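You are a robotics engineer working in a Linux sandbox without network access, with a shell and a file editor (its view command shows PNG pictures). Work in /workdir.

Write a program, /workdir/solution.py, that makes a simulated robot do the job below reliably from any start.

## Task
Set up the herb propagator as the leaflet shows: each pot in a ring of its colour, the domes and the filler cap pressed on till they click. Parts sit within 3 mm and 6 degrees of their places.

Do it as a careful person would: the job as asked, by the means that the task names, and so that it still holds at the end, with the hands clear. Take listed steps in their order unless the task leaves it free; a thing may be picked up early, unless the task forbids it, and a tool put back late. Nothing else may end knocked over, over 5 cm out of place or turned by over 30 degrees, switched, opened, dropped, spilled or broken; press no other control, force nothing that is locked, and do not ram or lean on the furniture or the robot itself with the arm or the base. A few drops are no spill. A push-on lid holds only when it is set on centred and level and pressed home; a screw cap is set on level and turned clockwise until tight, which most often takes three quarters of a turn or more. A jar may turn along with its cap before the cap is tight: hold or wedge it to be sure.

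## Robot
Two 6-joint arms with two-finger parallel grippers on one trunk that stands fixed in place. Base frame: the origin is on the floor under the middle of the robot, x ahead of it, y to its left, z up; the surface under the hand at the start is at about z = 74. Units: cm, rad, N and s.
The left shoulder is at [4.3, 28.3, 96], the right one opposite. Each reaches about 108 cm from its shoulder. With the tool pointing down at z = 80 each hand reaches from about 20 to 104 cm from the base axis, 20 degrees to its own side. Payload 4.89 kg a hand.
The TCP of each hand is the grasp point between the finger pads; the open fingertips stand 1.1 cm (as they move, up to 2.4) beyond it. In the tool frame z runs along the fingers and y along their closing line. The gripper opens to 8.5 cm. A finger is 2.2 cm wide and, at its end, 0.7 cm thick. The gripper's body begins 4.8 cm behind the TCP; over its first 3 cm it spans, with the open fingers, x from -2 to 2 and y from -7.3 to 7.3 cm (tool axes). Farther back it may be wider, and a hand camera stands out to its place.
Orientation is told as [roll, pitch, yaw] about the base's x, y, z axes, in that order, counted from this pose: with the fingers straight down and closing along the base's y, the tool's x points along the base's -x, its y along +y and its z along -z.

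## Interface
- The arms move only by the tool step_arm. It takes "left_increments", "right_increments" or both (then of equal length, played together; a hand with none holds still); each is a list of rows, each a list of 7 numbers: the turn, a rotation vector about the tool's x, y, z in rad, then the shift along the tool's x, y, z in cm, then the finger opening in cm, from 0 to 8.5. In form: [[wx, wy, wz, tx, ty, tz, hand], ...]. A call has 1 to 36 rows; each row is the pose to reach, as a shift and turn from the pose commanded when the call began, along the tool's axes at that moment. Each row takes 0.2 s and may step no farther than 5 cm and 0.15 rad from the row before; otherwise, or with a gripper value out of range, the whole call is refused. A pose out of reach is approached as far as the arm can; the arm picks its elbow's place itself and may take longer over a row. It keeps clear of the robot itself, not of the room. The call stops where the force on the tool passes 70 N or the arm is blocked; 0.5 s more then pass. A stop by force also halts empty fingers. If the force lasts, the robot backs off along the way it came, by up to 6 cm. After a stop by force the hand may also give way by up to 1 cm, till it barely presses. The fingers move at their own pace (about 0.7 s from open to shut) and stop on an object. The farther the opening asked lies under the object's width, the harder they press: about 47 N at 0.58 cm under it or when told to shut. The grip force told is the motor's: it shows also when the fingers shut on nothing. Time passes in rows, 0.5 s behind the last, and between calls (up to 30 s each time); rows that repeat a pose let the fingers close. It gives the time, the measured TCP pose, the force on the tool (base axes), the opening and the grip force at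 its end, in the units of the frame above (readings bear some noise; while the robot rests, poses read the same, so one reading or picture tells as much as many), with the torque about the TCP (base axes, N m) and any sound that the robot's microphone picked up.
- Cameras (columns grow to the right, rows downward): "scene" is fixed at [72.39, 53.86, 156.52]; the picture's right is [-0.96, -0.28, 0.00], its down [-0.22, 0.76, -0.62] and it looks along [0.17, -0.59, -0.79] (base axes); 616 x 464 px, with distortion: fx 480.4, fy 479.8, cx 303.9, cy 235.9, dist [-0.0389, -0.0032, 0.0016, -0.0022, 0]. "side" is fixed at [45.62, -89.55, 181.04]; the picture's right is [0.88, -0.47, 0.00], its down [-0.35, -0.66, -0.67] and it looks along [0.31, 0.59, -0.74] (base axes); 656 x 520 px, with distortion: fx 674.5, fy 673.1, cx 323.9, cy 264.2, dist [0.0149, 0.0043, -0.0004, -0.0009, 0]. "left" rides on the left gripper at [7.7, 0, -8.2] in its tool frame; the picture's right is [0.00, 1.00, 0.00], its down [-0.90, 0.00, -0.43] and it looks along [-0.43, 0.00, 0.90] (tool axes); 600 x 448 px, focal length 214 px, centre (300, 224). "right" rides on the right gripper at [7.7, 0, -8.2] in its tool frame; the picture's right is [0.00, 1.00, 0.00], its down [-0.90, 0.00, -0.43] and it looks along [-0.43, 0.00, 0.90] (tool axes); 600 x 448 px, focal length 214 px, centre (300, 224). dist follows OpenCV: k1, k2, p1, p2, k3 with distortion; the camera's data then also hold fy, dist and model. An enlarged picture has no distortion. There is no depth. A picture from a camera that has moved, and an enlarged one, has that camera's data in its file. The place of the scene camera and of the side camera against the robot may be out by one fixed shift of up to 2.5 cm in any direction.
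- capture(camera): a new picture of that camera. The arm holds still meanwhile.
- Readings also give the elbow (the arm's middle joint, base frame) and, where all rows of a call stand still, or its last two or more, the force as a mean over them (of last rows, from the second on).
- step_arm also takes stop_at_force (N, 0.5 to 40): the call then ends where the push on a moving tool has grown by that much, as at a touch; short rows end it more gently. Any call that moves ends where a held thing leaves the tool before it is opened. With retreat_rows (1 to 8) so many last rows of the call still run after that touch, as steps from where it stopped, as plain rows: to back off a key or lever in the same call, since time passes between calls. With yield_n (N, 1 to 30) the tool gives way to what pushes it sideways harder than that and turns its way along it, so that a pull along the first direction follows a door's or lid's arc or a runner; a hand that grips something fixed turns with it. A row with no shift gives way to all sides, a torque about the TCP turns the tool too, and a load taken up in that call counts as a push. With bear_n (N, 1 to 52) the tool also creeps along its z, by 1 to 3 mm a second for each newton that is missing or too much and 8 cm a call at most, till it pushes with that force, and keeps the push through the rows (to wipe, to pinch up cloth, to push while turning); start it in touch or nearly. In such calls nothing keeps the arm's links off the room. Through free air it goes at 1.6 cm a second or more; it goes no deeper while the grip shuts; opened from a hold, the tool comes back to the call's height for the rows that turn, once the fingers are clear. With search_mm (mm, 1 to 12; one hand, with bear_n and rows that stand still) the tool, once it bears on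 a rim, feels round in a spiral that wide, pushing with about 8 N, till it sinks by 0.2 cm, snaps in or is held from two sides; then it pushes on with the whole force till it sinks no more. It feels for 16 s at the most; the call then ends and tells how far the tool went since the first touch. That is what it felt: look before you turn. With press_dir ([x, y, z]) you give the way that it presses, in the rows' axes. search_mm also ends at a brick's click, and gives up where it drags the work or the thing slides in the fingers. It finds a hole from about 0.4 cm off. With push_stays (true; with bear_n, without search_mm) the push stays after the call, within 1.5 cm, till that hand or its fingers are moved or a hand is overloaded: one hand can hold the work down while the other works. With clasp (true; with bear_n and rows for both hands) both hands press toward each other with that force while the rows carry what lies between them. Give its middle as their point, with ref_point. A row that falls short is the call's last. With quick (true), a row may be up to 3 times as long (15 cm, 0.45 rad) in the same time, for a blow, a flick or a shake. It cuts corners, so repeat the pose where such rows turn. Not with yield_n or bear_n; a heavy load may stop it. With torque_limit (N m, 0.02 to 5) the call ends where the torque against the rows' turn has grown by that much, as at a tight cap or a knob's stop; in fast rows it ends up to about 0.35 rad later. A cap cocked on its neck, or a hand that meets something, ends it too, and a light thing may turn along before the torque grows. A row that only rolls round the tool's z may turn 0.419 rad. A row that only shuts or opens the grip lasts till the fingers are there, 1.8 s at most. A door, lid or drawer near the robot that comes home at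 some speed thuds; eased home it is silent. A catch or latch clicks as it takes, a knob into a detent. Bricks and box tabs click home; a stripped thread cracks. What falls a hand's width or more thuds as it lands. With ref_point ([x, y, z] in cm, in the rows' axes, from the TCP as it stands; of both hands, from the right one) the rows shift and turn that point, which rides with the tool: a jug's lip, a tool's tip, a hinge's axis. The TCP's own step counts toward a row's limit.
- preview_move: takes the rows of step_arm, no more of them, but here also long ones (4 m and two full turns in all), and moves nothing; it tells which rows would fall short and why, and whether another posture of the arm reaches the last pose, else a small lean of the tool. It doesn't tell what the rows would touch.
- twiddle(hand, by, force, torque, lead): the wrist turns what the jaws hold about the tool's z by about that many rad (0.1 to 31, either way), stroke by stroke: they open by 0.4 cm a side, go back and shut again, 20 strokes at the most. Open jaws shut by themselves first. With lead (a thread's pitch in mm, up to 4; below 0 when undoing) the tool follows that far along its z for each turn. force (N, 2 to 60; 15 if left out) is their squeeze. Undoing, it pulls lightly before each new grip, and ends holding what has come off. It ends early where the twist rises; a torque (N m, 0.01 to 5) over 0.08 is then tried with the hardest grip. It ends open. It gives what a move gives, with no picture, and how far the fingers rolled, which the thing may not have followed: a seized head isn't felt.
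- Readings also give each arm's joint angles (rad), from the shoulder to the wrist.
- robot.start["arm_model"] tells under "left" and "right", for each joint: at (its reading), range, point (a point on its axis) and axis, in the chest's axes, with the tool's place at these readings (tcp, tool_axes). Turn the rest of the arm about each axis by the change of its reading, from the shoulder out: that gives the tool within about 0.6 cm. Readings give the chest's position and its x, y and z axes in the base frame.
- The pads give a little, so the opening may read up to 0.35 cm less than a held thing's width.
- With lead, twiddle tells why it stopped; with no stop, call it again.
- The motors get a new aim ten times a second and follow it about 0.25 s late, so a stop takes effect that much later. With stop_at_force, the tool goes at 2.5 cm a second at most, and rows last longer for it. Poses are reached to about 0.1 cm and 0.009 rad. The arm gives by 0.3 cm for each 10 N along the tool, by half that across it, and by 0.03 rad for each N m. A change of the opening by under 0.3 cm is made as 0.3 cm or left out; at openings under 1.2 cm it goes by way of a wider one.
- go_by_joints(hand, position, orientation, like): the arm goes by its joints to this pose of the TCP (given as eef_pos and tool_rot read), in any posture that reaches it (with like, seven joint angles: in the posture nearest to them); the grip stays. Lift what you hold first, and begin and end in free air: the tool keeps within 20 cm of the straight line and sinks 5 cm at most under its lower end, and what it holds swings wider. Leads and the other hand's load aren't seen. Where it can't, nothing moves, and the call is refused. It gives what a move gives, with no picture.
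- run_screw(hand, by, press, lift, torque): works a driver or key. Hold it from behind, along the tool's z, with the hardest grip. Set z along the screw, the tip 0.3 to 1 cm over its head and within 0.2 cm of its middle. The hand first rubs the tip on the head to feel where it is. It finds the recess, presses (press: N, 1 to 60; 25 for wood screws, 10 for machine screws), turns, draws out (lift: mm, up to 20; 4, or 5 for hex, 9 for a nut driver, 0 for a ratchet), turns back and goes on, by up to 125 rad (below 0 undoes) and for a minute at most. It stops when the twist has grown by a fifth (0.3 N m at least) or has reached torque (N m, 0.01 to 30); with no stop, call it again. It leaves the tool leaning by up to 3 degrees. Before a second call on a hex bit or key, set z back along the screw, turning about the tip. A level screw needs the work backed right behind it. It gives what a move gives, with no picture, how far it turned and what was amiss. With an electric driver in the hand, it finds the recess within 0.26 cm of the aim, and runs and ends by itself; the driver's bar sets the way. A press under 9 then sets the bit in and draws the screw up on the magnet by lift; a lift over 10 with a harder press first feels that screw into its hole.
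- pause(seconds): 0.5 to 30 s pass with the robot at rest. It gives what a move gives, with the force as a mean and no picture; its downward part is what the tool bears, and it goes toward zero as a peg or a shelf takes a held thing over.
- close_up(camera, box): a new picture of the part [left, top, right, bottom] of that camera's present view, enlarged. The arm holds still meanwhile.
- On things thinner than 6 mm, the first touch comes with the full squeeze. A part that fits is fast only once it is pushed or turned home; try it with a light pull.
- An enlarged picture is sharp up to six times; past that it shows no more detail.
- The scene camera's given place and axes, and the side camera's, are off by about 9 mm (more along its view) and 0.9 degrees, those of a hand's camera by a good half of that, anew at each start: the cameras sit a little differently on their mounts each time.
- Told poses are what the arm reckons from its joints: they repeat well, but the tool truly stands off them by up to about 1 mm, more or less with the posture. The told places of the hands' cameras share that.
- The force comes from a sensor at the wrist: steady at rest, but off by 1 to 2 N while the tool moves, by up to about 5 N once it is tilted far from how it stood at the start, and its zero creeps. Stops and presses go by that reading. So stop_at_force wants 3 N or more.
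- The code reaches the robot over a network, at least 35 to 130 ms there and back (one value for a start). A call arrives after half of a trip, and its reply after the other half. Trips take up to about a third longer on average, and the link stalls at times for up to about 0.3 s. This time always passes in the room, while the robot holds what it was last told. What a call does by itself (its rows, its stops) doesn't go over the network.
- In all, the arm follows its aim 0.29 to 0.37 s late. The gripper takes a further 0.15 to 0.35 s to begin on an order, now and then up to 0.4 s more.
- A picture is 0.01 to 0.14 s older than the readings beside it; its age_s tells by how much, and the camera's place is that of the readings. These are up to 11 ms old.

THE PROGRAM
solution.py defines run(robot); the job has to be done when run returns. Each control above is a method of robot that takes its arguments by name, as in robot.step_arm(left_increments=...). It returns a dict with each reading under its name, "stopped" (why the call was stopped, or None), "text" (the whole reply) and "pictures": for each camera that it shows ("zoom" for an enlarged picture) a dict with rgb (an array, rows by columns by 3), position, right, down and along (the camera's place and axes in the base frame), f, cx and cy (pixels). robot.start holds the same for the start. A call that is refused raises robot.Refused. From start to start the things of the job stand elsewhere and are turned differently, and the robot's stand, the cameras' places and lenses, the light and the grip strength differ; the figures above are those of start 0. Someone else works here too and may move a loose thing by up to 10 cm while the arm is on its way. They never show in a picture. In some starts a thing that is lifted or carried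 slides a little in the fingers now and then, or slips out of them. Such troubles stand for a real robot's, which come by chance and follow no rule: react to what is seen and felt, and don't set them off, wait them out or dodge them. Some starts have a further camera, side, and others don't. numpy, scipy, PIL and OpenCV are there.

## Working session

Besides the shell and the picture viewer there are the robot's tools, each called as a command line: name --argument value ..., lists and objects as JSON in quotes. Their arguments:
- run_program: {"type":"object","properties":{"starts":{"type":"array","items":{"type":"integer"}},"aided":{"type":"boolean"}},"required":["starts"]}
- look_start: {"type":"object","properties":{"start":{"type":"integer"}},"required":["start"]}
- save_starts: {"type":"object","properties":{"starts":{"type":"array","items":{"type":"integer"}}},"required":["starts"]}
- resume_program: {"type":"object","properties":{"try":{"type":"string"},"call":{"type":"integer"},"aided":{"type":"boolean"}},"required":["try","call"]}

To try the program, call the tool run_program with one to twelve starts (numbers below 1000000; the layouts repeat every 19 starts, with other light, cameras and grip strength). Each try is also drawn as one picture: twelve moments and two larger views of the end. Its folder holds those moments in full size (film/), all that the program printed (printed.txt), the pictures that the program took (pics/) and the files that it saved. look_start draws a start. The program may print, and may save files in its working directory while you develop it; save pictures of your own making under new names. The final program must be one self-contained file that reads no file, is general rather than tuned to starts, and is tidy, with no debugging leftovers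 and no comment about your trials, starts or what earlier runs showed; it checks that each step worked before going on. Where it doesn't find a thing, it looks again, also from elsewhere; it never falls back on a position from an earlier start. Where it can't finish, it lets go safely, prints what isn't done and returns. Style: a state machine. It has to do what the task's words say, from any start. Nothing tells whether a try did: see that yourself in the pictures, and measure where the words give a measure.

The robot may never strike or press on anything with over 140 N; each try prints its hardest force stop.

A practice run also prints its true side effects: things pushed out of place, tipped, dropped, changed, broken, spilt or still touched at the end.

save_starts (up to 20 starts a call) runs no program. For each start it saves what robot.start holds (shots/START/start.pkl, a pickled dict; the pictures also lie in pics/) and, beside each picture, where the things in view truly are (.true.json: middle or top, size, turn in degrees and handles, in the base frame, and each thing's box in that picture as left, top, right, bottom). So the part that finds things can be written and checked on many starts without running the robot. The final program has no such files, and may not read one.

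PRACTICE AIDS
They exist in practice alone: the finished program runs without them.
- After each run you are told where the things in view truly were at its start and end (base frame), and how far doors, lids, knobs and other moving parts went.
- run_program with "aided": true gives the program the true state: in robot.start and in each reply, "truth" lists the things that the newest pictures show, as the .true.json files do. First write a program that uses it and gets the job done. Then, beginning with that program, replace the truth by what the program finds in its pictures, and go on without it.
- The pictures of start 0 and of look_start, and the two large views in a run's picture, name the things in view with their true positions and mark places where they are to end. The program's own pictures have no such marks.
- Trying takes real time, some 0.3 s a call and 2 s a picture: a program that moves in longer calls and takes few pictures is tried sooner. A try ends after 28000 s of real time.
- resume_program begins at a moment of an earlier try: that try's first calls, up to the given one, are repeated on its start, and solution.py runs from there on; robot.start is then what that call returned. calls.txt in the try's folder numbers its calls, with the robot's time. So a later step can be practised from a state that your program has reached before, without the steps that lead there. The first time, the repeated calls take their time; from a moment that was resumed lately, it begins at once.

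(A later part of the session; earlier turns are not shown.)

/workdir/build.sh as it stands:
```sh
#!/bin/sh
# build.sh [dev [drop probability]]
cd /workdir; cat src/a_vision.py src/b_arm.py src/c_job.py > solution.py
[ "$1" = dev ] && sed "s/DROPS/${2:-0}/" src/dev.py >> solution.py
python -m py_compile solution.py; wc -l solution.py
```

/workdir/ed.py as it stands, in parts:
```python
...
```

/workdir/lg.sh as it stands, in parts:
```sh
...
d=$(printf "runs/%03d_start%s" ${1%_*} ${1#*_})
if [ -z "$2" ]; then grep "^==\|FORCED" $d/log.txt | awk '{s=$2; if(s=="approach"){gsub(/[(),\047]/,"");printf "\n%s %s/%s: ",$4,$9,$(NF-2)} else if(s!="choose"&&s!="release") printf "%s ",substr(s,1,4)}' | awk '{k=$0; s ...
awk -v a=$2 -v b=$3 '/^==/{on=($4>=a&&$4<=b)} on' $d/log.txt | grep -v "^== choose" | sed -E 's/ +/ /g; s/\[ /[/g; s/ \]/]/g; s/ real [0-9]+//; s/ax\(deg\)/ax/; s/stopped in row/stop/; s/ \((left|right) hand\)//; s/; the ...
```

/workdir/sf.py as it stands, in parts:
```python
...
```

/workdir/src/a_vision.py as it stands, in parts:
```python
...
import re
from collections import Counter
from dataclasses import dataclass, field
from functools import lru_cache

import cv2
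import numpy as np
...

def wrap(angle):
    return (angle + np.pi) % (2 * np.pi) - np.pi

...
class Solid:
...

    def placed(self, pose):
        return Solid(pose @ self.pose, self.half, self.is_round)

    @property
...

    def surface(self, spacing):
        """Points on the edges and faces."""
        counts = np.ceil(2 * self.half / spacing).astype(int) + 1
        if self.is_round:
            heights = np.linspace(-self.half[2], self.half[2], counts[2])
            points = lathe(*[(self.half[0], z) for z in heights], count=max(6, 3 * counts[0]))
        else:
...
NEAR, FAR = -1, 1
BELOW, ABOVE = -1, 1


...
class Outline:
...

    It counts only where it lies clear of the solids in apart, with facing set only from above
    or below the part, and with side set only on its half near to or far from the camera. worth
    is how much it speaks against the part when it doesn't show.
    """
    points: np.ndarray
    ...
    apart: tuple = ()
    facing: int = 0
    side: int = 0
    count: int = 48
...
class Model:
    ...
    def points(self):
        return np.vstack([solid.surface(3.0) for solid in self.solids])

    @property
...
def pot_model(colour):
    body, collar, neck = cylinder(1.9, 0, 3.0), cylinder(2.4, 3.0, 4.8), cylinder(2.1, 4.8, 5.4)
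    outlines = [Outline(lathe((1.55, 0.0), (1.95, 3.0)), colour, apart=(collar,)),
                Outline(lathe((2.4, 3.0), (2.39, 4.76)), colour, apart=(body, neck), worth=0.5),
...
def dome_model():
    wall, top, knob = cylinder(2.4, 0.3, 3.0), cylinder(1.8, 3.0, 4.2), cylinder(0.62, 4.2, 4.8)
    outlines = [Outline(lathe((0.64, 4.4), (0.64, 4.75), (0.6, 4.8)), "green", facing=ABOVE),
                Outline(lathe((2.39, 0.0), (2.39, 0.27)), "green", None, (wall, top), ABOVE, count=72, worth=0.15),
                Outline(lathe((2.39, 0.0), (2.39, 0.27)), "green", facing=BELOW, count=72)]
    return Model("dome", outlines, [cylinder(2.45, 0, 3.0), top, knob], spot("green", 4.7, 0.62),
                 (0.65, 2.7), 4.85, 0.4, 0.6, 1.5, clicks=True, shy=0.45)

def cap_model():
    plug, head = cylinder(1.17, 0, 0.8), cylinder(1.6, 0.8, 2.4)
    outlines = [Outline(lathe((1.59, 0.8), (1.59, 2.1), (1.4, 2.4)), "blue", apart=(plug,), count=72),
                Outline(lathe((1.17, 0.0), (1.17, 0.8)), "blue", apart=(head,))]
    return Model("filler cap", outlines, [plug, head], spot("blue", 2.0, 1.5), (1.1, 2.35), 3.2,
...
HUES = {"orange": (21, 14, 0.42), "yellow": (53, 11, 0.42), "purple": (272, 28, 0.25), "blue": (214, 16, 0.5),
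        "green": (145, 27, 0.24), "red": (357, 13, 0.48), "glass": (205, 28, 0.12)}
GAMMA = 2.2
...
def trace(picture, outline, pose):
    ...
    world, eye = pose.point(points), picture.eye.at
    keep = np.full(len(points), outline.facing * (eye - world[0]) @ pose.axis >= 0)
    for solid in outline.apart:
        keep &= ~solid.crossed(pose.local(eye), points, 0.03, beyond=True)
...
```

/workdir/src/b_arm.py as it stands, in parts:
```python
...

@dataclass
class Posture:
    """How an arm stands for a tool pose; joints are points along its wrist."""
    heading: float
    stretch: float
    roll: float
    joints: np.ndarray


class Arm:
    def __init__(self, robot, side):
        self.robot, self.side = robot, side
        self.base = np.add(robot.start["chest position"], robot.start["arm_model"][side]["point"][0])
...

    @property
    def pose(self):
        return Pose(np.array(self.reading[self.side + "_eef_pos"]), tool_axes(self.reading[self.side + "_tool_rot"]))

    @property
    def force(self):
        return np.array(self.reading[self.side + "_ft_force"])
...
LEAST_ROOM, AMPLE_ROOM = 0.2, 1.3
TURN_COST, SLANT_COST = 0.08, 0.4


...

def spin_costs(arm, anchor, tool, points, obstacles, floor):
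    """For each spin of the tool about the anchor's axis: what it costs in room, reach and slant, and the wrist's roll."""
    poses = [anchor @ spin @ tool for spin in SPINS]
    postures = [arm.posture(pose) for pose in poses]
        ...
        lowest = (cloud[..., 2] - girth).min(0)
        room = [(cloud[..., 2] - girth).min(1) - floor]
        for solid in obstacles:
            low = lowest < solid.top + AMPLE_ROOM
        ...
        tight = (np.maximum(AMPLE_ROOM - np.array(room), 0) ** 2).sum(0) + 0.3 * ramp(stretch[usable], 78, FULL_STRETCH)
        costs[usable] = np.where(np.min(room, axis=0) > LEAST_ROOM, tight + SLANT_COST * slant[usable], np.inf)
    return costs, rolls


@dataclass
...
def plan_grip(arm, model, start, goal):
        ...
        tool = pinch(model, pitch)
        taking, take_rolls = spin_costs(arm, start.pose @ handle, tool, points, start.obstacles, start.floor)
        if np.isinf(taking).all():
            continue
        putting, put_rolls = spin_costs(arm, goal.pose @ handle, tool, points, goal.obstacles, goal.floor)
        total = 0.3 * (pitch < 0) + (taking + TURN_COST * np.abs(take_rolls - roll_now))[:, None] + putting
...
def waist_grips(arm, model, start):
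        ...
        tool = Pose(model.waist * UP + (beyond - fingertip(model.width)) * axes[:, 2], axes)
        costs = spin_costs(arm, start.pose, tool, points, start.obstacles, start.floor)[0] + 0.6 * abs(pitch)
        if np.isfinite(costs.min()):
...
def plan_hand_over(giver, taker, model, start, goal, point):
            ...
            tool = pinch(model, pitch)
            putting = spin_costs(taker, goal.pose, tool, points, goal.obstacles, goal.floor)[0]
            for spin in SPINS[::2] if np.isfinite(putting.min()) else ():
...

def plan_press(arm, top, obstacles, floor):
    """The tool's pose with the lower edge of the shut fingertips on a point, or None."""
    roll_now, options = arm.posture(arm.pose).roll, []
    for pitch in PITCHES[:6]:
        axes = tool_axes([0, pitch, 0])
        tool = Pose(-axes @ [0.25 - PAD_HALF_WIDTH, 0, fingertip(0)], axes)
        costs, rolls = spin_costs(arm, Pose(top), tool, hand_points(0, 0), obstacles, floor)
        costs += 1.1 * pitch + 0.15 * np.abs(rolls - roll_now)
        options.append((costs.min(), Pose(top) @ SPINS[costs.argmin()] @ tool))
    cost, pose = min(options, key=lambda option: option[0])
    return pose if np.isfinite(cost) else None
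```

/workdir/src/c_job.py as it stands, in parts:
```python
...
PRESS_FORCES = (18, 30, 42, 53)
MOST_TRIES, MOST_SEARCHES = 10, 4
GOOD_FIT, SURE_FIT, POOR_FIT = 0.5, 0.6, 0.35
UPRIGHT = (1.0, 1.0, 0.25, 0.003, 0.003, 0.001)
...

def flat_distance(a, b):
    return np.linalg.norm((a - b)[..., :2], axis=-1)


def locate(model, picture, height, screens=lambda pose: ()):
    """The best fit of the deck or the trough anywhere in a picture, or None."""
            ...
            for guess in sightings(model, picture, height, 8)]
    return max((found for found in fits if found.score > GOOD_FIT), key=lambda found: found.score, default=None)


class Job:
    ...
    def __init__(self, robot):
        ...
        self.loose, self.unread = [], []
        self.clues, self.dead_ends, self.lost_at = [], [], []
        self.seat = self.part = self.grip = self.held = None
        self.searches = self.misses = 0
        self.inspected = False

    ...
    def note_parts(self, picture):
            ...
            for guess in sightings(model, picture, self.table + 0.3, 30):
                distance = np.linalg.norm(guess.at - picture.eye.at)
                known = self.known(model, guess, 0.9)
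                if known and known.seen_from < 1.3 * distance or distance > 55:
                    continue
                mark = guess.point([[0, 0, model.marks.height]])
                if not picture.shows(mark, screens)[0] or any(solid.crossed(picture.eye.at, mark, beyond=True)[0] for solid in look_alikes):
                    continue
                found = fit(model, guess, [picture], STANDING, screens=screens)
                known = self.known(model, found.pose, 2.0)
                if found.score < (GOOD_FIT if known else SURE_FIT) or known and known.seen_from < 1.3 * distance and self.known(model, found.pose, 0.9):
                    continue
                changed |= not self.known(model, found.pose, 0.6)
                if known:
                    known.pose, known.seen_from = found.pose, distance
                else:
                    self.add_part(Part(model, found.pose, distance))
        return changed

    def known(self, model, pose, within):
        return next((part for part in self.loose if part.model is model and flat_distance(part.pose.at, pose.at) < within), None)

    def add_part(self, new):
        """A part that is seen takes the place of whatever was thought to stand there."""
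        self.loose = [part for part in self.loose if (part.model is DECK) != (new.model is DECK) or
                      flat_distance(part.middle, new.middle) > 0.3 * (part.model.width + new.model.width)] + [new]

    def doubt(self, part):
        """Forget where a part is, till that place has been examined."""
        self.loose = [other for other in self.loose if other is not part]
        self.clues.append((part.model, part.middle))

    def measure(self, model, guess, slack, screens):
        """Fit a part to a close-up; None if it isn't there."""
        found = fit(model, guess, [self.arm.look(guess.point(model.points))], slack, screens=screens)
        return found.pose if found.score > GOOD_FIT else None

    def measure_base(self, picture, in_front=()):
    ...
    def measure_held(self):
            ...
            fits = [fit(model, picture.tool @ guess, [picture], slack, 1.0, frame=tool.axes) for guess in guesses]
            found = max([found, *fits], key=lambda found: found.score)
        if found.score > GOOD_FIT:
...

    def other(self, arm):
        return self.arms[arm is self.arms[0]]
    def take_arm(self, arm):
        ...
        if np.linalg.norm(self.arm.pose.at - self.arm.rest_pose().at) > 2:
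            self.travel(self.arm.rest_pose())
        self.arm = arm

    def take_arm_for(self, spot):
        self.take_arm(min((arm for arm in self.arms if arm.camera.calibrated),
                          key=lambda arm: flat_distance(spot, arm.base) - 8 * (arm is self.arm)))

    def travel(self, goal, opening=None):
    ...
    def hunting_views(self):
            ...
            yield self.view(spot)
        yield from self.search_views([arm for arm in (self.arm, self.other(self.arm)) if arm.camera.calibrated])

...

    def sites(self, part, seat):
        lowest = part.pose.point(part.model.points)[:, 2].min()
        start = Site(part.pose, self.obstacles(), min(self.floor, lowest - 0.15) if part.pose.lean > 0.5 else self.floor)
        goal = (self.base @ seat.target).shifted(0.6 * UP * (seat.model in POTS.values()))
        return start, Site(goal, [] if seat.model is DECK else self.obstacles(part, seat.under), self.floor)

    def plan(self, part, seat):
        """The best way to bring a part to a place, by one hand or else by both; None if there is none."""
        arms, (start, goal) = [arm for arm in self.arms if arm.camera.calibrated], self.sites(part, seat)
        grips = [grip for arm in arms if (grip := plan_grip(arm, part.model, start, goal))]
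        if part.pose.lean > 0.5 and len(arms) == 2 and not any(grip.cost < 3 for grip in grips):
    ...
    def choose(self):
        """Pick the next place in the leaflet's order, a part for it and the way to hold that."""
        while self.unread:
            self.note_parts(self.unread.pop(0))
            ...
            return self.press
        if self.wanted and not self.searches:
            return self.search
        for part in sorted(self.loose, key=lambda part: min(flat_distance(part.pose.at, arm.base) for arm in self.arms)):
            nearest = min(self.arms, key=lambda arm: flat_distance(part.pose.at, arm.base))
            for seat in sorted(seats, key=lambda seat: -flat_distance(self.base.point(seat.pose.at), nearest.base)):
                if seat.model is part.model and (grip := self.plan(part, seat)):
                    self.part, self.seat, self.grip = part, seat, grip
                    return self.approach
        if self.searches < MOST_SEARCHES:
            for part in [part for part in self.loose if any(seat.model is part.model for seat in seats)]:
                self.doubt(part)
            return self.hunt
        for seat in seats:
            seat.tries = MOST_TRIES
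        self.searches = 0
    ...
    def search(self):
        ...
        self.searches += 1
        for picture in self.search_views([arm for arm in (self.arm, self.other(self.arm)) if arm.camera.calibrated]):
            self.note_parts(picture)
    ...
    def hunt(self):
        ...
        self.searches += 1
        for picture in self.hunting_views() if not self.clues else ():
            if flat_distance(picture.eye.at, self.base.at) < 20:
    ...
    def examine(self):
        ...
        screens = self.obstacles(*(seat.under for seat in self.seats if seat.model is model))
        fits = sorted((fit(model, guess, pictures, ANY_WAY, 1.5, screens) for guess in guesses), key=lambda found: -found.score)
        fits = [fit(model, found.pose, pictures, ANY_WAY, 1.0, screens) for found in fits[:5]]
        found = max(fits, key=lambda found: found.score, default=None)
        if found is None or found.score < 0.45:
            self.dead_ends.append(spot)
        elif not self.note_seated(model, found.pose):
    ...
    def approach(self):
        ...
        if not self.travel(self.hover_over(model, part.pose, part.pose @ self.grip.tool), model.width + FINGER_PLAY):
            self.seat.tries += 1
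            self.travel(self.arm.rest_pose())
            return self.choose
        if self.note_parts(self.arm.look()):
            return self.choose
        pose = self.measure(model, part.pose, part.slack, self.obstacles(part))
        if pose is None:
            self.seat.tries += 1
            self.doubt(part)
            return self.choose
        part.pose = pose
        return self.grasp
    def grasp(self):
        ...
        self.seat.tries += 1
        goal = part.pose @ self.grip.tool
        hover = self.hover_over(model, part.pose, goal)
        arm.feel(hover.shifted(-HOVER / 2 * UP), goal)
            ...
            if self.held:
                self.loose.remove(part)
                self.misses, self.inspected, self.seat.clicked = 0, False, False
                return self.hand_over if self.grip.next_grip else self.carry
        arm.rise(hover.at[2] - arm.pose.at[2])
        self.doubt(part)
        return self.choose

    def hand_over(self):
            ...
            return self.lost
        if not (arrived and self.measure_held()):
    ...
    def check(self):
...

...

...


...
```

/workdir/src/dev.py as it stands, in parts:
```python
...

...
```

View /workdir/v/a.png

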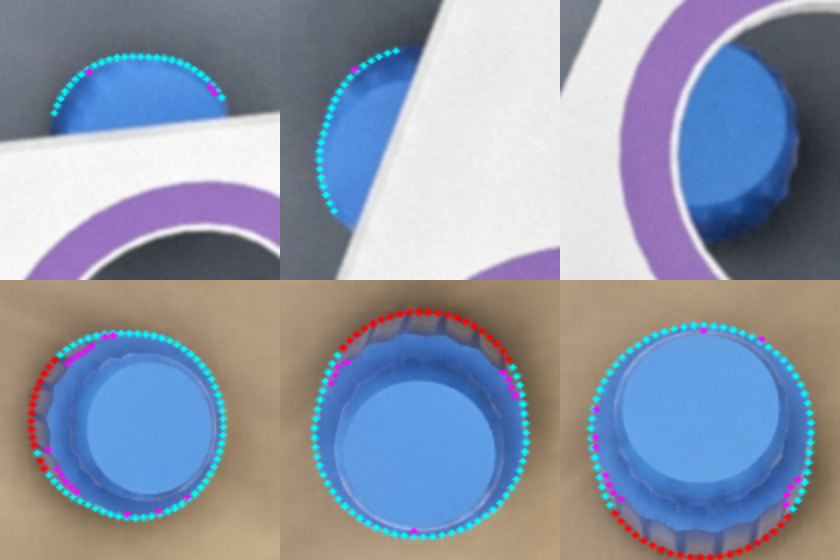

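```bash
cd /workdir && mkdir -p bak/v19 && cp src/*.py bak/v19/ && cat > /tmp/p.py <<'E'
from ed import *
# ---- vision: elevation ranges
sub(A, "BELOW, ABOVE = -1, 1\n", "ALL_ROUND, ABOVE, HIGH, LOW = (-1, 1), (0, 1), (0.3, 1), (-1, 0.3)\n")
sub(A, """    It counts only where it lies clear of the solids in apart, with facing set only from above
    or below the part, and with side set only on its half near to or far from the camera. worth
    is how much it speaks against the part when it doesn't show.
""", """    It counts only where it lies clear of the solids in apart, only while the sine of the camera's
    elevation over the part is within facing, and with side set only on its half near to or far
    from the camera. worth is how much it speaks against the part when it doesn't show.
""")
sub(A, "    facing: int = 0\n", "    facing: tuple = ALL_ROUND\n")
sub(A, """"green", facing=ABOVE),
                Outline(lathe((2.39, 0.0), (2.39, 0.27)), "green", None, (wall, top), ABOVE, count=72, worth=0.15),
                Outline(lathe((2.39, 0.0), (2.39, 0.27)), "green", facing=BELOW, count=72)]""",
""""green", facing=ABOVE),
                Outline(rim, "green", None, (wall, top), HIGH, count=72, worth=0.15),
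                Outline(rim, "green", facing=LOW, count=72)]""")
sub(A, "    outlines = [Outline(lathe((0.64, 4.4)", "    rim = lathe((2.39, 0.0), (2.39, 0.27))\n    outlines = [Outline(lathe((0.64, 4.4)")
sub(A, """"blue", apart=(plug,), count=72),
                Outline(lathe((1.17, 0.0), (1.17, 0.8)), "blue", apart=(head,))]""",
""""blue", None, (plug,), (-0.6, 1), count=72),
                Outline(lathe((1.17, 0.0), (1.17, 0.8)), "blue", apart=(head,)),
                Outline(lathe((1.57, 0.8)), "blue", None, (plug,), (-1, -0.6)),
                Outline(lathe((1.15, 0.0)), "blue", "blue", facing=(-1, -0.6))]""")
sub(A, "    keep = np.full(len(points), outline.facing * (eye - world[0]) @ pose.axis >= 0)\n",
       "    keep = np.full(len(points), outline.facing[0] <= unit(eye - world.mean(0)) @ pose.axis <= outline.facing[1])\n")
sub(A, "clicks=True, shy=0.45)", "clicks=True, shy=0.7)")
E
PYTHONPATH=. python /tmp/p.py && cat > h6.py <<'E'
exec(open('off.py').read())
# h6.py: refit logged cases with the present models
for a in sys.argv[1:]:
    if '_' in a: r=a; continue
    k=int(a); c=case(r,k); f=fits(r)[k]; b=fit(**c); print(r,k,f['state'],f['model'],'old %.2f new %.2f'%(f['score'],b.score),'lean %.0f'%np.degrees(b.pose.lean),b.matched,b.seen,(b.pose.at-f['pose'][0]).round(2))
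E
python - <<'E'
exec(open('off.py').read())
c=case('19_2',74); spot=np.array([67.6,-1,76.5]); t=time.time()
G=any_way_up(CAP,spot,c['pictures'],[],74)[:60]
F=sorted((fit(CAP,g,c['pictures'],ANY_WAY,1.5,c['screens']) for g in G),key=lambda f:-f.score)
print([(round(f.score,2),int(np.degrees(f.pose.lean))) for f in F[:14]],time.time()-t, F[0].matched,F[0].seen,CAP.middle(F[0].pose))
for r in ('19_2','19_5','19_8'):
    print(r,[(k,f['state'][:4],f['model'][:4],round(f['score'],2)) for k,f in enumerate(fits(r)) if f['state'] in('approach','grasp','hand_over') and not f['quiet'] and f['score']<.55][:14])
E
```

```text
[(np.float64(0.9), 178), (np.float64(0.88), 178), (np.float64(0.56), 153), (np.float64(0.5), 149), (np.float64(0.47), 89), (np.float64(0.46), 60), (np.float64(0.46), 60), (np.float64(0.46), 89), (np.float64(0.46), 89), (np.float64(0.45), 87), (np.float64(0.45), 89), (np.float64(0.44), 89), (np.float64(0.44), 59), (np.float64(0.44), 91)] 4.984390497207642 [  0.   0. 140. 126.] [  0.   0. 144. 144.] [66.979 -0.63  75.136]
19_2 [(79, 'appr', 'fill', np.float64(0.48)), (86, 'appr', 'fill', np.float64(0.4)), (92, 'appr', 'fill', np.float64(0.51)), (93, 'gras', 'fill', np.float64(0.49)), (100, 'appr', 'fill', np.float64(0.53)), (101, 'gras', 'fill', np.float64(0.46)), (107, 'appr', 'fill', np.float64(0.51)), (108, 'gras', 'fill', np.float64(0.47)), (114, 'appr', 'fill', np.float64(0.38)), (120, 'appr', 'fill', np.float64(0.33)), (126, 'appr', 'fill', np.float64(0.51)), (127, 'gras', 'fill', np.float64(0.46)), (133, 'appr', 'fill', np.float64(0.51)), (134, 'gras', 'fill', np.float64(0.43))]
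19_5 [(228, 'appr', 'dome', np.float64(0.0)), (251, 'hand', 'dome', np.float64(0.53)), (252, 'hand', 'dome', np.float64(0.21)), (253, 'hand', 'dome', np.float64(0.18)), (255, 'hand', 'dome', np.float64(0.54)), (256, 'hand', 'dome', np.float64(0.53)), (257, 'hand', 'dome', np.float64(0.51)), (258, 'hand', 'dome', np.float64(0.42)), (259, 'hand', 'dome', np.float64(0.4)), (260, 'hand', 'dome', np.float64(0.3)), (261, 'hand', 'dome', np.float64(0.27)), (271, 'hand', 'dome', np.float64(0.1)), (272, 'hand', 'dome', np.float64(0.14)), (277, 'hand', 'dome', np.float64(0.33))]
19_8 [(113, 'gras', 'purp', np.float64(0.42)), (120, 'gras', 'purp', np.float64(0.44)), (127, 'gras', 'purp', np.float64(0.47)), (134, 'gras', 'purp', np.float64(0.47)), (141, 'gras', 'purp', np.float64(0.47)), (148, 'gras', 'purp', np.float64(0.46)), (155, 'gras', 'purp', np.float64(0.45)), (162, 'gras', 'purp', np.float64(0.49)), (169, 'gras', 'purp', np.float64(0.42)), (199, 'appr', 'dome', np.float64(0.0)), (216, 'hand', 'dome', np.float64(0.4)), (217, 'hand', 'dome', np.float64(0.22)), (218, 'hand', 'dome', np.float64(0.26)), (219, 'hand', 'dome', np.float64(0.43))]
```

```bash
cd /workdir && python h6.py 19_8 113 216 219 19_5 251 258 277; python - <<'E'
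exec(open('off.py').read())
L=[(k,f) for k,f in enumerate(fits('19_2')) if f['state']=='approach' and f['model']=='dome' and not f['quiet']][:3]; print([(k,round(f['score'],2),round(fit(**case('19_2',k)).score,2)) for k,f in L])
for r in ('18_0','18_7'):
    L=[(k,f) for k,f in enumerate(fits(r)) if f['model'] in('dome','filler cap') and not f['quiet']]
    print(r,min(fit(**case(r,k)).score-f['score'] for k,f in L))
E
python sf.py 19_8 113 216 19_5 251 >/dev/null
```

```text
19_8 113 grasp purple pot old 0.42 new 0.42 lean 179 [19. 15.  5.  0.  0.] [35. 20. 24.  0.  0.] [0. 0. 0.]
19_8 216 hand_over dome old 0.40 new 0.40 lean 65 [ 0.  0. 27.] [ 0.  0. 62.] [0. 0. 0.]
19_8 219 hand_over dome old 0.43 new 0.43 lean 55 [ 0.  0. 32.] [ 0.  0. 69.] [0. 0. 0.]
19_5 251 hand_over dome old 0.53 new 0.53 lean 52 [ 0.  0. 39.] [ 0.  0. 67.] [0. 0. 0.]
19_5 258 hand_over dome old 0.42 new 0.42 lean 63 [ 0.  0. 27.] [ 0.  0. 59.] [0. 0. 0.]
19_5 277 hand_over dome old 0.33 new 0.33 lean 67 [ 0.  0. 24.] [ 0.  0. 66.] [0. 0. 0.]
[(246, np.float64(0.89), np.float64(0.89)), (265, np.float64(0.46), np.float64(0.47)), (272, np.float64(0.45), np.float64(0.46))]
18_0 0.0
18_7 0.0
```

View /workdir/v/a.png

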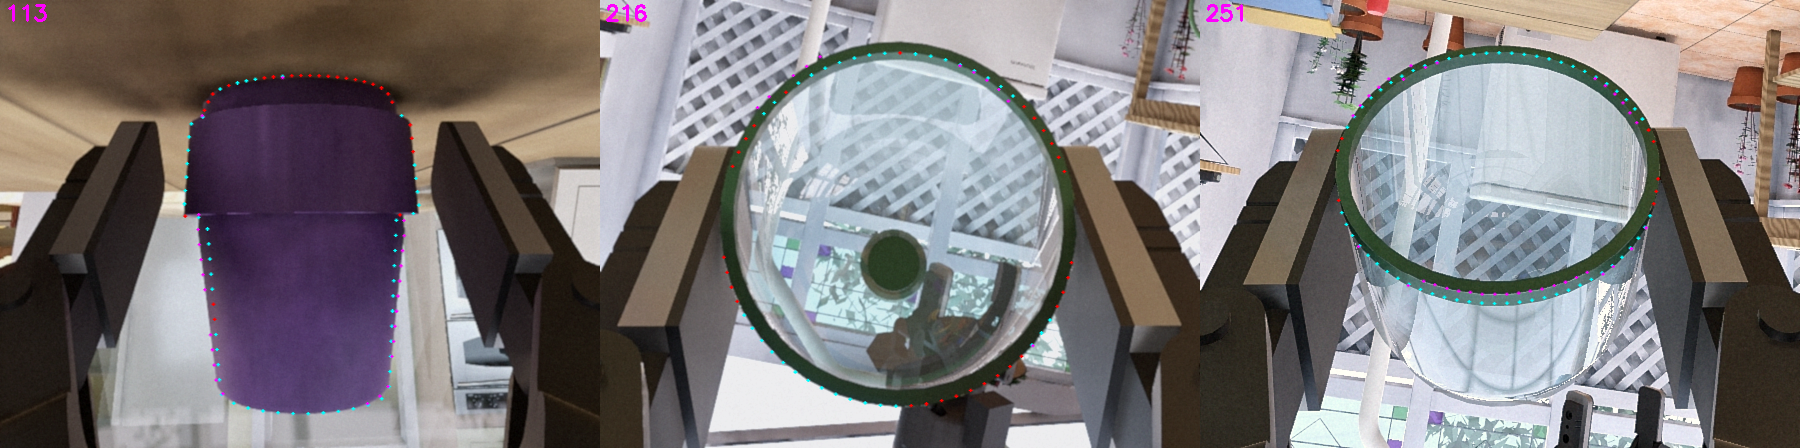

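```bash
cd /workdir && python - <<'E'
exec(open('off.py').read())
for r,k,uv in (('19_8',216,[(300,47),(128,200),(468,200),(300,395)]),('19_5',251,[(300,52),(140,165),(455,165),(300,287)])):
    p=case(r,k)['pictures'][0]; print(to_hsv(p.sample(np.array([uv],float)))[0].round(2).tolist())
cases=[('19_8',113),('19_8',127),('19_3',77),('19_3',96),('19_3',119),('19_5',108),('19_2',165)]
norm=[(r,k) for r in ('18_0','18_7') for k,f in enumerate(fits(r)) if 'pot' in f['model'] and f['state'] in('grasp','align') and not f['quiet']][:14]
C=[case(*c) for c in cases]; N=[case(*c) for c in norm]
for r0,r1 in ((1.55,1.95),(1.55,2.03),(1.58,2.03),(1.55,2.1),(1.6,2.08)):
    for m in POTS.values(): m.outlines[0].points=lathe((r0,0),(r1,3.0))
    print(r0,r1,[round(fit(**c).score,2) for c in C],np.mean([fit(**c).score for c in N]).round(3))
HUES['rim']=(128,42,.24); DOME.outlines[2].inside='rim'
for r,k in (('19_8',216),('19_8',219),('19_5',251),('19_5',258),('19_5',277),('19_2',265),('19_2',272),('19_5',204),('19_5',286),('19_5',299),('19_5',306),('19_8',196)): b=fit(**case(r,k)); print(r,k,'%.2f>%.2f'%(fits(r)[k]['score'],b.score),b.matched,b.seen)
E
```

```text
[[97.69000244140625, 0.3700000047683716, 0.2800000011920929], [112.8499984741211, 0.38999998569488525, 0.28999999165534973], [94.3499984741211, 0.4099999964237213, 0.27000001072883606], [113.38999938964844, 0.30000001192092896, 0.1899999976158142]]
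[[147.3699951171875, 0.27000001072883606, 0.38999998569488525], [103.58000183105469, 0.4099999964237213, 0.3199999928474426], [87.95999908447266, 0.41999998688697815, 0.2800000011920929], [100.55999755859375, 0.4300000071525574, 0.23999999463558197]]
1.55 1.95 [np.float64(0.42), np.float64(0.47), np.float64(0.64), np.float64(0.63), np.float64(0.76), np.float64(0.76), np.float64(0.71)] 0.886
1.55 2.03 [np.float64(0.49), np.float64(0.56), np.float64(0.66), np.float64(0.64), np.float64(0.77), np.float64(0.75), np.float64(0.74)] 0.886
1.58 2.03 [np.float64(0.46), np.float64(0.53), np.float64(0.68), np.float64(0.65), np.float64(0.81), np.float64(0.78), np.float64(0.75)] 0.886
1.55 2.1 [np.float64(0.59), np.float64(0.63), np.float64(0.74), np.float64(0.73), np.float64(0.86), np.float64(0.8), np.float64(0.79)] 0.886
1.6 2.08 [np.float64(0.57), np.float64(0.63), np.float64(0.75), np.float64(0.74), np.float64(0.86), np.float64(0.79), np.float64(0.75)] 0.886
19_8 216 0.40>0.89 [ 0.  0. 63.] [ 0.  0. 65.]
19_8 219 0.43>0.71 [ 0.  0. 53.] [ 0.  0. 69.]
19_5 251 0.53>0.79 [ 0.  0. 61.] [ 0.  0. 71.]
19_5 258 0.42>0.57 [ 0.  0. 39.] [ 0.  0. 62.]
19_5 277 0.33>0.58 [ 0.  0. 42.] [ 0.  0. 67.]
19_2 265 0.46>0.45 [ 0.  0. 35.] [ 0.  0. 72.]
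19_2 272 0.45>0.46 [ 0.  0. 36.] [ 0.  0. 72.]
19_5 204 0.47>0.47 [31.  0.  0.] [59.  5.  0.]
19_5 286 0.50>0.15 [25. 21.  0.] [ 34.  33. 144.]
19_5 299 0.45>0.41 [ 0.  0. 45.] [  0.   0. 104.]
19_5 306 0.73>0.77 [  0.   0. 172.] [  0.   0. 216.]
19_8 196 0.93>0.87 [  0.   0. 194.] [  0.   0. 216.]
```

```bash
cd /workdir && cat > /tmp/p.py <<'E'
from ed import *
sub(A, '''"green": (145, 27, 0.24), "red": (357, 13, 0.48), "glass": (205, 28, 0.12)}''', '''"green": (145, 27, 0.24), "any green": (124, 44, 0.22), "red": (357, 13, 0.48), "glass": (205, 28, 0.12)}''')
sub(A, 'Outline(rim, "green", facing=LOW', 'Outline(rim, "any green", facing=LOW')
sub(A, "(1.55, 0.0), (1.95, 3.0)", "(1.55, 0.0), (2.1, 3.0)")
sub(A, "        return np.vstack([solid.surface(3.0) for solid in self.solids])\n", "        return self.surface(3.0)\n")
sub(A, "    def placed(self, pose):\n        return [solid.placed(pose) for solid in self.solids]\n",
       "    def surface(self, spacing):\n        return np.vstack([solid.surface(spacing) for solid in self.solids])\n\n    def placed(self, pose):\n        return [solid.placed(pose) for solid in self.solids]\n")

# ---- planning: sites carry the grips that failed there
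sub(B, '''@dataclass
class Site:
    """A part's pose with what is round it and under it."""
    pose: Pose
    obstacles: list
    floor: float


''', '')
sub(B, '''def spin_costs(arm, anchor, tool, points, obstacles, floor):
    """For each spin of the tool about the anchor's axis: what it costs in room, reach and slant, and the wrist's roll."""
''', '''@dataclass
class Site:
    """A part's pose with what is round it and under it, and the tool's axes in the grips that failed there."""
    pose: Pose
    obstacles: list
    floor: float
    failed: tuple = ()


def spin_costs(arm, anchor, tool, points, site):
    """For each spin of the tool about the anchor's axis: its cost in room, reach and slant, and the wrist's roll."""
''')
sub(B, ".min(1) - floor]\n        for solid in obstacles:", ".min(1) - site.floor]\n        for solid in site.obstacles:")
sub(B, "tight + SLANT_COST * slant[usable], np.inf)\n", "tight + SLANT_COST * slant[usable], np.inf)\n    for axes in site.failed:\n        costs += [REPEAT_COST * (np.trace(axes.T @ pose.axes) > 2.85) for pose in poses]\n")
sub(B, "TURN_COST, SLANT_COST = 0.08, 0.4\n", "TURN_COST, SLANT_COST, REPEAT_COST = 0.08, 0.4, 1.5\nNUDGE = 5.0\n")
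sub(B, "start.pose @ handle, tool, points, start.obstacles, start.floor)", "start.pose @ handle, tool, points, start)")
sub(B, "goal.pose @ handle, tool, points, goal.obstacles, goal.floor)", "goal.pose @ handle, tool, points, goal)")
sub(B, "start.pose, tool, points, start.obstacles, start.floor)", "start.pose, tool, points, start)")
sub(B, "goal.pose, tool, points, goal.obstacles, goal.floor)", "goal.pose, tool, points, goal)")
sub(B, '''def plan_press(arm, top, obstacles, floor):
    """The tool's pose with the lower edge of the shut fingertips on a point, or None."""
    roll_now, options = arm.posture(arm.pose).roll, []
    for pitch in PITCHES[:6]:
        axes = tool_axes([0, pitch, 0])
        tool = Pose(-axes @ [0.25 - PAD_HALF_WIDTH, 0, fingertip(0)], axes)
        costs, rolls = spin_costs(arm, Pose(top), tool, hand_points(0, 0), obstacles, floor)
        costs += 1.1 * pitch + 0.15 * np.abs(rolls - roll_now)
        options.append((costs.min(), Pose(top) @ SPINS[costs.argmin()] @ tool))
    cost, pose = min(options, key=lambda option: option[0])
    return pose if np.isfinite(cost) else None
''', '''def poke(pitch):
    """The tool's pose with the lower edge of the shut fingertips at the origin."""
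    axes = tool_axes([0, pitch, 0])
    return Pose(-axes @ [0.25 - PAD_HALF_WIDTH, 0, fingertip(0)], axes)


def plan_press(arm, site):
    """The tool's pose for pressing down on a site, or None."""
    roll_now, options = arm.posture(arm.pose).roll, []
    for pitch in PITCHES[:6]:
        costs, rolls = spin_costs(arm, site.pose, poke(pitch), hand_points(0, 0), site)
        costs += 1.1 * pitch + 0.15 * np.abs(rolls - roll_now)
        options.append((costs.min(), site.pose @ SPINS[costs.argmin()] @ poke(pitch)))
    cost, pose = min(options, key=lambda option: option[0])
    return pose if np.isfinite(cost) else None


def plan_nudge(arms, model, site):
    """The arm, the tool's pose and the shift with which to push a part somewhere roomier and nearer, or None."""
    surface, middle = site.pose.point(model.surface(1.0)), model.middle(site.pose)
    beside = Site(site.pose, site.obstacles + model.placed(site.pose), site.floor, site.failed)
    height, options = max(site.floor, surface[:, 2].min()) + 0.6, []
    for way in lathe((1, 0), count=12):
        behind = ((middle - surface) @ way).max() + 2.2
        start, shift = Pose(np.r_[(middle - behind * way)[:2], height]), (NUDGE + 1.5) * way
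        if middle[0] + shift[0] < WORK_AREA[0, 0, 0] + 8:
            continue
        room = np.mean([min(solid.distance(surface + k * way).min() for solid in site.obstacles) for k in (2, NUDGE)])
        for arm, pitch in product(arms, PITCHES[::2]):
            costs = spin_costs(arm, start, poke(pitch), hand_points(0, 0), beside)[0]
            if np.isfinite(costs.min()):
                costs += spin_costs(arm, start.shifted(shift), poke(pitch), hand_points(0, 0), site)[0]
                cost = 0.3 * costs.min() - min(room, 3) + 0.4 * max(flat_distance(middle + shift, arm.base), 85)
                options.append((cost, arm, start @ SPINS[costs.argmin()] @ poke(pitch), shift))
    cost, *push = min(options, key=lambda option: option[0], default=[np.inf])
    return push if np.isfinite(cost) else None
''')
sub(A, "from collections import Counter\n", "")
sub(A, "from functools import lru_cache\n", "from functools import lru_cache\nfrom itertools import product\n")
sub(C, '''def flat_distance(a, b):
    return np.linalg.norm((a - b)[..., :2], axis=-1)


''', '')
sub(A, "def wrap(angle):", "def flat_distance(a, b):\n    return np.linalg.norm((a - b)[..., :2], axis=-1)\n\n\ndef wrap(angle):")

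# ---- the job
sub(C, "MOST_TRIES, MOST_SEARCHES = 10, 4\n", "MOST_TRIES, MOST_FAILURES, MOST_SEARCHES, MOST_ROUNDS = 10, 3, 4, 220\n")
sub(C, "self.clues, self.dead_ends, self.lost_at = [], [], []\n", "self.clues, self.dead_ends, self.lost_at, self.failures = [], [], [], []\n")
sub(C, "self.searches = self.misses = 0\n", "self.rounds = self.searches = self.misses = 0\n")
sub(C, '''                distance = np.linalg.norm(guess.at - picture.eye.at)
                known = self.known(model, guess, 0.9)
                if known and known.seen_from < 1.3 * distance or distance > 55:
                    continue
                mark = guess.point([[0, 0, model.marks.height]])
                if not picture.shows(mark, screens)[0] or any(solid.crossed(picture.eye.at, mark, beyond=True)[0] for solid in look_alikes):
                    continue
                found = fit(model, guess, [picture], STANDING, screens=screens)
                known = self.known(model, found.pose, 2.0)
                if found.score < (GOOD_FIT if known else SURE_FIT) or known and known.seen_from < 1.3 * distance and self.known(model, found.pose, 0.9):
                    continue
                changed |= not self.known(model, found.pose, 0.6)
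                if known:
                    known.pose, known.seen_from = found.pose, distance
                else:
                    self.add_part(Part(model, found.pose, distance))
        return changed
''', '''                mark = guess.point([[0, 0, model.marks.height]])
                mistaken = any(solid.crossed(picture.eye.at, mark, beyond=True)[0] for solid in look_alikes)
                if picture.shows(mark, screens)[0] and not mistaken:
                    changed |= self.note_part(model, guess, picture, screens)
        return changed

    def note_part(self, model, guess, picture, screens):
        """Take a sighting in, unless it is far off, flat or no better than an earlier one; True if it is news."""
        sight = picture.eye.at - guess.point(model.marks.height * UP)
        distance = np.linalg.norm(sight)

        def stale(pose):
            part = self.known(model, pose, 0.9)
            return part and part.seen_from < 1.3 * distance

        if distance > 55 or sight[2] < 0.45 * distance or stale(guess):
            return False
        found = fit(model, guess, [picture], STANDING, screens=screens)
        known = self.known(model, found.pose, 2.0)
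        if found.score < (GOOD_FIT if known else SURE_FIT) or stale(found.pose):
            return False
        news = not self.known(model, found.pose, 0.6)
        if known:
            known.pose, known.seen_from = found.pose, distance
        else:
            self.add_part(Part(model, found.pose, distance))
        return news
''')
sub(C, '''    def measure(self, model, guess, slack, screens):''', '''    def failed(self, part):
        """The tool's axes in the tries that failed where a part lies."""
        return [pose.axes for pose in self.failures if flat_distance(pose.at, part.middle) < 3]

    def give_up_grip(self):
        """Remember that this grip failed, and have the part examined."""
        self.failures.append(Pose(self.part.middle, (self.part.pose @ self.grip.tool).axes))
        self.doubt(self.part)
        return self.choose

    def rests(self, model, pose):
        """Whether a part can lie still at that pose: on the table or on something else."""
        surface = pose.point(model.surface(0.8))
        lowest = surface[:, 2].min()
        gaps = [lowest - self.floor] + [solid.distance(surface).min() for solid in self.obstacles()]
        return lowest > self.table - 0.7 and min(gaps) < 0.6

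    def measure(self, model, guess, slack, screens):''')
sub(C, "        return found.pose if found.score > GOOD_FIT else None\n", "        return found.pose if found.score > (POOR_FIT if guess.lean > 0.5 else GOOD_FIT) else None\n")
sub(C, '''    def sites(self, part, seat):
        lowest = part.pose.point(part.model.points)[:, 2].min()
        start = Site(part.pose, self.obstacles(), min(self.floor, lowest - 0.15) if part.pose.lean > 0.5 else self.floor)
        goal = (self.base @ seat.target).shifted(0.6 * UP * (seat.model in POTS.values()))
        return start, Site(goal, [] if seat.model is DECK else self.obstacles(part, seat.under), self.floor)
''', '''    def part_site(self, part, *without):
        lowest = part.pose.point(part.model.points)[:, 2].min()
        floor = np.clip(lowest - 0.15, self.table - 0.1, self.floor) if part.pose.lean > 0.5 else self.floor
        return Site(part.pose, self.obstacles(*without), floor, self.failed(part))

    def seat_site(self, seat, part):
        goal = (self.base @ seat.target).shifted(0.6 * UP * (seat.model in POTS.values()))
        return Site(goal, [] if seat.model is DECK else self.obstacles(part, seat.under), self.floor)
''')
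sub(C, "        arms, (start, goal) = [arm for arm in self.arms if arm.camera.calibrated], self.sites(part, seat)\n",
       "        arms, start, goal = self.ready_arms, self.part_site(part), self.seat_site(seat, part)\n")
sub(C, '''    def other(self, arm):''', '''    @property
    def ready_arms(self):
        """The arms whose cameras are calibrated, the one at work first."""
        return [arm for arm in (self.arm, self.other(self.arm)) if arm.camera.calibrated]

    def other(self, arm):''')
sub(C, '''        self.take_arm(min((arm for arm in self.arms if arm.camera.calibrated),
                          key=lambda arm: flat_distance(spot, arm.base) - 8 * (arm is self.arm)))
''', '''        self.take_arm(min(self.ready_arms, key=lambda arm: flat_distance(spot, arm.base) - 8 * (arm is self.arm)))
''')
sub(C, "yield from self.search_views([arm for arm in (self.arm, self.other(self.arm)) if arm.camera.calibrated])", "yield from self.search_views(self.ready_arms)")
sub(C, "for picture in self.search_views([arm for arm in (self.arm, self.other(self.arm)) if arm.camera.calibrated]):", "for picture in self.search_views(self.ready_arms):")
sub(C, '''        """Pick the next place in the leaflet's order, a part for it and the way to hold that."""
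        while self.unread:''', '''        """Decide what is next: to clear up a doubt, to press, to look for parts or to fetch one."""
        self.rounds += 1
        if self.rounds > MOST_ROUNDS:
            return self.finish
        while self.unread:''')
sub(C, '''        if self.wanted and not self.searches:
            return self.search
        for part in sorted(self.loose, key=lambda part: min(flat_distance(part.pose.at, arm.base) for arm in self.arms)):
            nearest = min(self.arms, key=lambda arm: flat_distance(part.pose.at, arm.base))
            for seat in sorted(seats, key=lambda seat: -flat_distance(self.base.point(seat.pose.at), nearest.base)):
                if seat.model is part.model and (grip := self.plan(part, seat)):
                    self.part, self.seat, self.grip = part, seat, grip
                    return self.approach
        if self.searches < MOST_SEARCHES:
            for part in [part for part in self.loose if any(seat.model is part.model for seat in seats)]:
                self.doubt(part)
            return self.hunt
        for seat in seats:
''', '''        return self.search if self.wanted and not self.searches else self.pick

    def pick(self):
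        """Pick the nearest part of the present step, the farthest place for it and the way to hold it."""
        def shoulder(part):
            return min((arm.base for arm in self.arms), key=lambda base: flat_distance(part.middle, base))

        seats = self.present_step
        parts = [part for part in self.loose if any(seat.model is part.model for seat in seats)]
        parts.sort(key=lambda part: (len(self.failed(part)), flat_distance(part.middle, shoulder(part))))
        for part in parts:
            for seat in sorted(seats, key=lambda seat: -flat_distance(self.base.point(seat.pose.at), shoulder(part))):
                if seat.model is part.model and len(self.failed(part)) < MOST_FAILURES:
                    self.part, self.seat, self.grip = part, seat, self.plan(part, seat)
                    if self.grip:
                        return self.approach
        if self.wanted and self.searches < MOST_SEARCHES:
            return self.hunt
        for self.part in sorted(parts, key=lambda part: part.pose.lean < 0.5):
            if len(self.failed(self.part)) < 2 * MOST_FAILURES and self.part.model is not DECK:
                return self.nudge
        for seat in seats:
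''')
sub(C, "for picture in self.hunting_views() if not self.clues else ():", "for picture in self.hunting_views():")
sub(C, '''        fits = sorted((fit(model, guess, pictures, ANY_WAY, 1.5, screens) for guess in guesses), key=lambda found: -found.score)
        fits = [fit(model, found.pose, pictures, ANY_WAY, 1.0, screens) for found in fits[:5]]
        found = max(fits, key=lambda found: found.score, default=None)
        if found is None or found.score < 0.45:
''', '''        rough = best_first(fit(model, guess, pictures, ANY_WAY, 1.5, screens) for guess in guesses)
        fits = best_first(fit(model, found.pose, pictures, ANY_WAY, 1.0, screens) for found in rough[:8])
        found = next((found for found in fits if found.score > 0.55 and self.rests(model, found.pose)), None)
        if found is None:
''')
sub(C, '''    return max((found for found in fits if found.score > GOOD_FIT), key=lambda found: found.score, default=None)
''', '''    return next((found for found in best_first(fits) if found.score > GOOD_FIT), None)
''')
sub(C, "found = max([found, *fits], key=lambda found: found.score)", "found = best_first([found, *fits])[0]")
sub(A, "def fit(model, guess, pictures,", "def best_first(fits):\n    return sorted(fits, key=lambda found: -found.score)\n\n\ndef fit(model, guess, pictures,")
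sub(C, '''            self.seat.tries += 1
            self.travel(self.arm.rest_pose())
            return self.choose
''', '''            self.travel(self.arm.rest_pose())
            return self.give_up_grip
''')
sub(C, '''        if pose is None:
            self.seat.tries += 1
            self.doubt(part)
            return self.choose
''', '''        if pose is None:
            return self.give_up_grip
''')
sub(C, "        self.seat.tries += 1\n        goal = part.pose @ self.grip.tool\n", "        goal = part.pose @ self.grip.tool\n")
sub(C, "                self.loose.remove(part)\n                self.misses,", "                self.loose.remove(part)\n                self.seat.tries += 1\n                self.misses,")
sub(C, "        arm.rise(hover.at[2] - arm.pose.at[2])\n        self.doubt(part)\n        return self.choose\n", "        arm.rise(hover.at[2] - arm.pose.at[2])\n        return self.give_up_grip\n")
sub(C, "        if not (arrived and self.measure_held()):\n            return self.put_back\n", "        if not arrived:\n            return self.put_back\n        self.measure_held()\n")
sub(C, '''        for arm in (self.arm, self.other(self.arm)):
            touch = plan_press(arm, (self.base @ seat.filled).point([0, 0, seat.model.height]), self.obstacles(seat), self.floor)
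''', '''        top = Pose((self.base @ seat.filled).point(seat.model.height * UP))
        for arm in self.ready_arms:
            touch = plan_press(arm, Site(top, self.obstacles(seat), self.floor))
''')
sub(C, '''        self.doubt(self.part)
        return self.inspect

    def lost(self):
        """The part has left the fingers."""
''', '''        self.doubt(self.part)
        return self.inspect

    def nudge(self):
        """Push a part that can't be gripped where it lies a little way with the shut fingertips."""
        part = self.part
        push = plan_nudge(self.ready_arms, part.model, self.part_site(part, part))
        self.failures.append(Pose(part.middle, push[1].axes if push else np.eye(3)))
        if not push:
            self.doubt(part)
            return self.choose
        arm, start, shift = push
        self.take_arm(arm)
        if self.travel(self.hover_over(part.model, part.pose, start), opening=0):
            arm.grip(0)
            touched = not arm.feel(start)
            arm.feel(arm.pose.shifted(0.3 * UP * touched), arm.pose.shifted(0.3 * UP * touched + shift))
            arm.move(arm.pose.shifted(-0.2 * shift), step=1.0)
        self.loose.remove(part)
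        return self.lost

    def lost(self):
        """The part has left the fingers."""
''')
sub(C, '''        undone = Counter(seat.model.name for seat in self.seats if not seat.done)
        print("Not in place: " + ", ".join(f"{count} x {name}" for name, count in undone.items()) if undone else "The propagator is set up.")
''', '''        undone = [f"{seat.model.name} {seat.where}" for seat in self.seats if not seat.done]
        print("Not done: " + "; ".join(undone) if undone else "The propagator is set up.")
''')
# give_up_grip is a state: move it to the trouble section
s=open(C).read(); i=s.index("    def give_up_grip"); j=s.index("    def rests"); blk=s[i:j]; s=s[:i]+s[j:]
s=s.replace("    def put_back(self):", blk+"    def put_back(self):"); open(C,"w").write(s)

# ---- dev: pretend that a thing was moved
sub(D, "def _run(s):", '''_MOVE = float("MOVES"); _moved = set(); _mr = None
_pick = Job.pick
def pick(s):
    global _mr
    if _mr is None: _mr = np.random.default_rng(int(1000 * abs(s.base.at[0] - s.base.at[1])) % 100000)
    key = sum(x.done for x in s.seats)
    if _MOVE and key not in _moved and _mr.random() < _MOVE * (2 if key == 0 else 1):
        c = [p for p in s.loose if any(x.model is p.model for x in s.present_step)]
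        c.sort(key=lambda p: min(flat_distance(p.middle, a.base) for a in s.arms))
        for _ in range(40 if c else 0):
            p = c[0]; d = turn(_mr.uniform(0, 6.3) * UP)[:, 0] * _mr.uniform(2, 10); q = p.pose.shifted(d)
            if min(x.distance(q.point(p.model.surface(1.))).min() for x in s.obstacles(p)) > 1 and q.at[0] > 64:
                p.pose = q; _log("      FAKE MOVE", p.model.name, d); _D["moves"] = _D.get("moves", 0) + 1; break
    _moved.add(key)
    return _pick(s)
Job.pick = pick

def _run(s):''')
sub(D, '"finish", "choose", "release"', '"finish", "choose", "pick", "release"')
sub(D, '"drops", _D.get("drops", 0),', '"drops", _D.get("drops", 0), "moves", _D.get("moves", 0),')
sub("build.sh", 'sed "s/DROPS/${2:-0}/"', 'sed "s/DROPS/${2:-0}/; s/MOVES/${3:-0}/"')
sub("lg.sh", 's!="choose"&&', 's!="choose"&&s!="pick"&&')
sub("lg.sh", 'grep -v "^== choose"', 'grep -v "^== choose\\|^== pick"')
sub("lg.sh", 'grep "^==\\|FORCED"', 'grep "^==\\|FORCED\\|FAKE"')
E
PYTHONPATH=. python /tmp/p.py && ./build.sh && cat g8.py | head -30
```

```text
1751 solution.py
exec(open('src/a_vision.py').read()+open('src/b_arm.py').read()+open('src/c_job.py').read())
import pickle,glob,json,time,sys
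np.set_printoptions(precision=2,suppress=True,linewidth=190)
class Rb: pass
def tool_angles(axes): return Rotation.from_matrix(axes @ TOOL_DOWN).as_euler("xyz")
def world(n):
    r=Rb(); r.start=pickle.load(open(f'shots/{n}/start.pkl','rb')); j=Job(r); T={}
    for f in glob.glob(f'shots/{n}/pics/*.true.json'):
        for t in json.load(open(f))['things']: T[t['name'],tuple(t['centre'])]=t
    for t in T.values():
        nm=t['name']; x,y,_=t['centre']; z=t['foot_top_z'][0]; yaw=np.radians(t['yaw'])
        if 'trough' in nm: j.base=place(x,y,z+3.8,yaw)
        elif 'deck' in nm: j.loose.append(Part(DECK,place(x,y,z+.4,yaw)))
        else: j.loose.append(Part(POTS[nm.split()[0]] if nm.endswith('pot') else DOME if 'dome' in nm else CAP if 'cap' in nm else TUBE if 'tube' in nm else FLOAT,place(x,y,z)))
    d=[p.pose.at for p in j.loose if p.model is DOME]
    if len(d)==5:
        d=np.array(d); d=d[np.lexsort((d[:,1],d[:,0]>d[:,0].mean()))]; j.loose.append(Part(DOME,Pose(d[2]+d[0]-d[3])))
    j.arms[0].camera.calibrated=True; j.searches=1
    return j
def room(j,arm,pose,model,obs):
    pts=pose.point(hand_points(model.width,model.width+FINGER_PLAY)); J=arm.posture(pose).joints
    return min([9]+[s.distance(pts).min() for s in obs]),min([9]+[s.distance(J).min()-WRIST_RADIUS for s in obs])
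if __name__=='__main__':
  for n in map(int,sys.argv[1:]):
    j=world(n); print('==',n,j.base.at)
    while True:
        t=time.time(); s=j.choose().__name__
        if s=='calibrate_other': j.arms[1].camera.calibrated=True; continue
        if s!='approach': print(s); break
        g=j.grip; a=g.arm; pk=j.part.pose@g.tool; pt=j.base@j.seat.target@g.spin@g.tool; m=j.part.model
```

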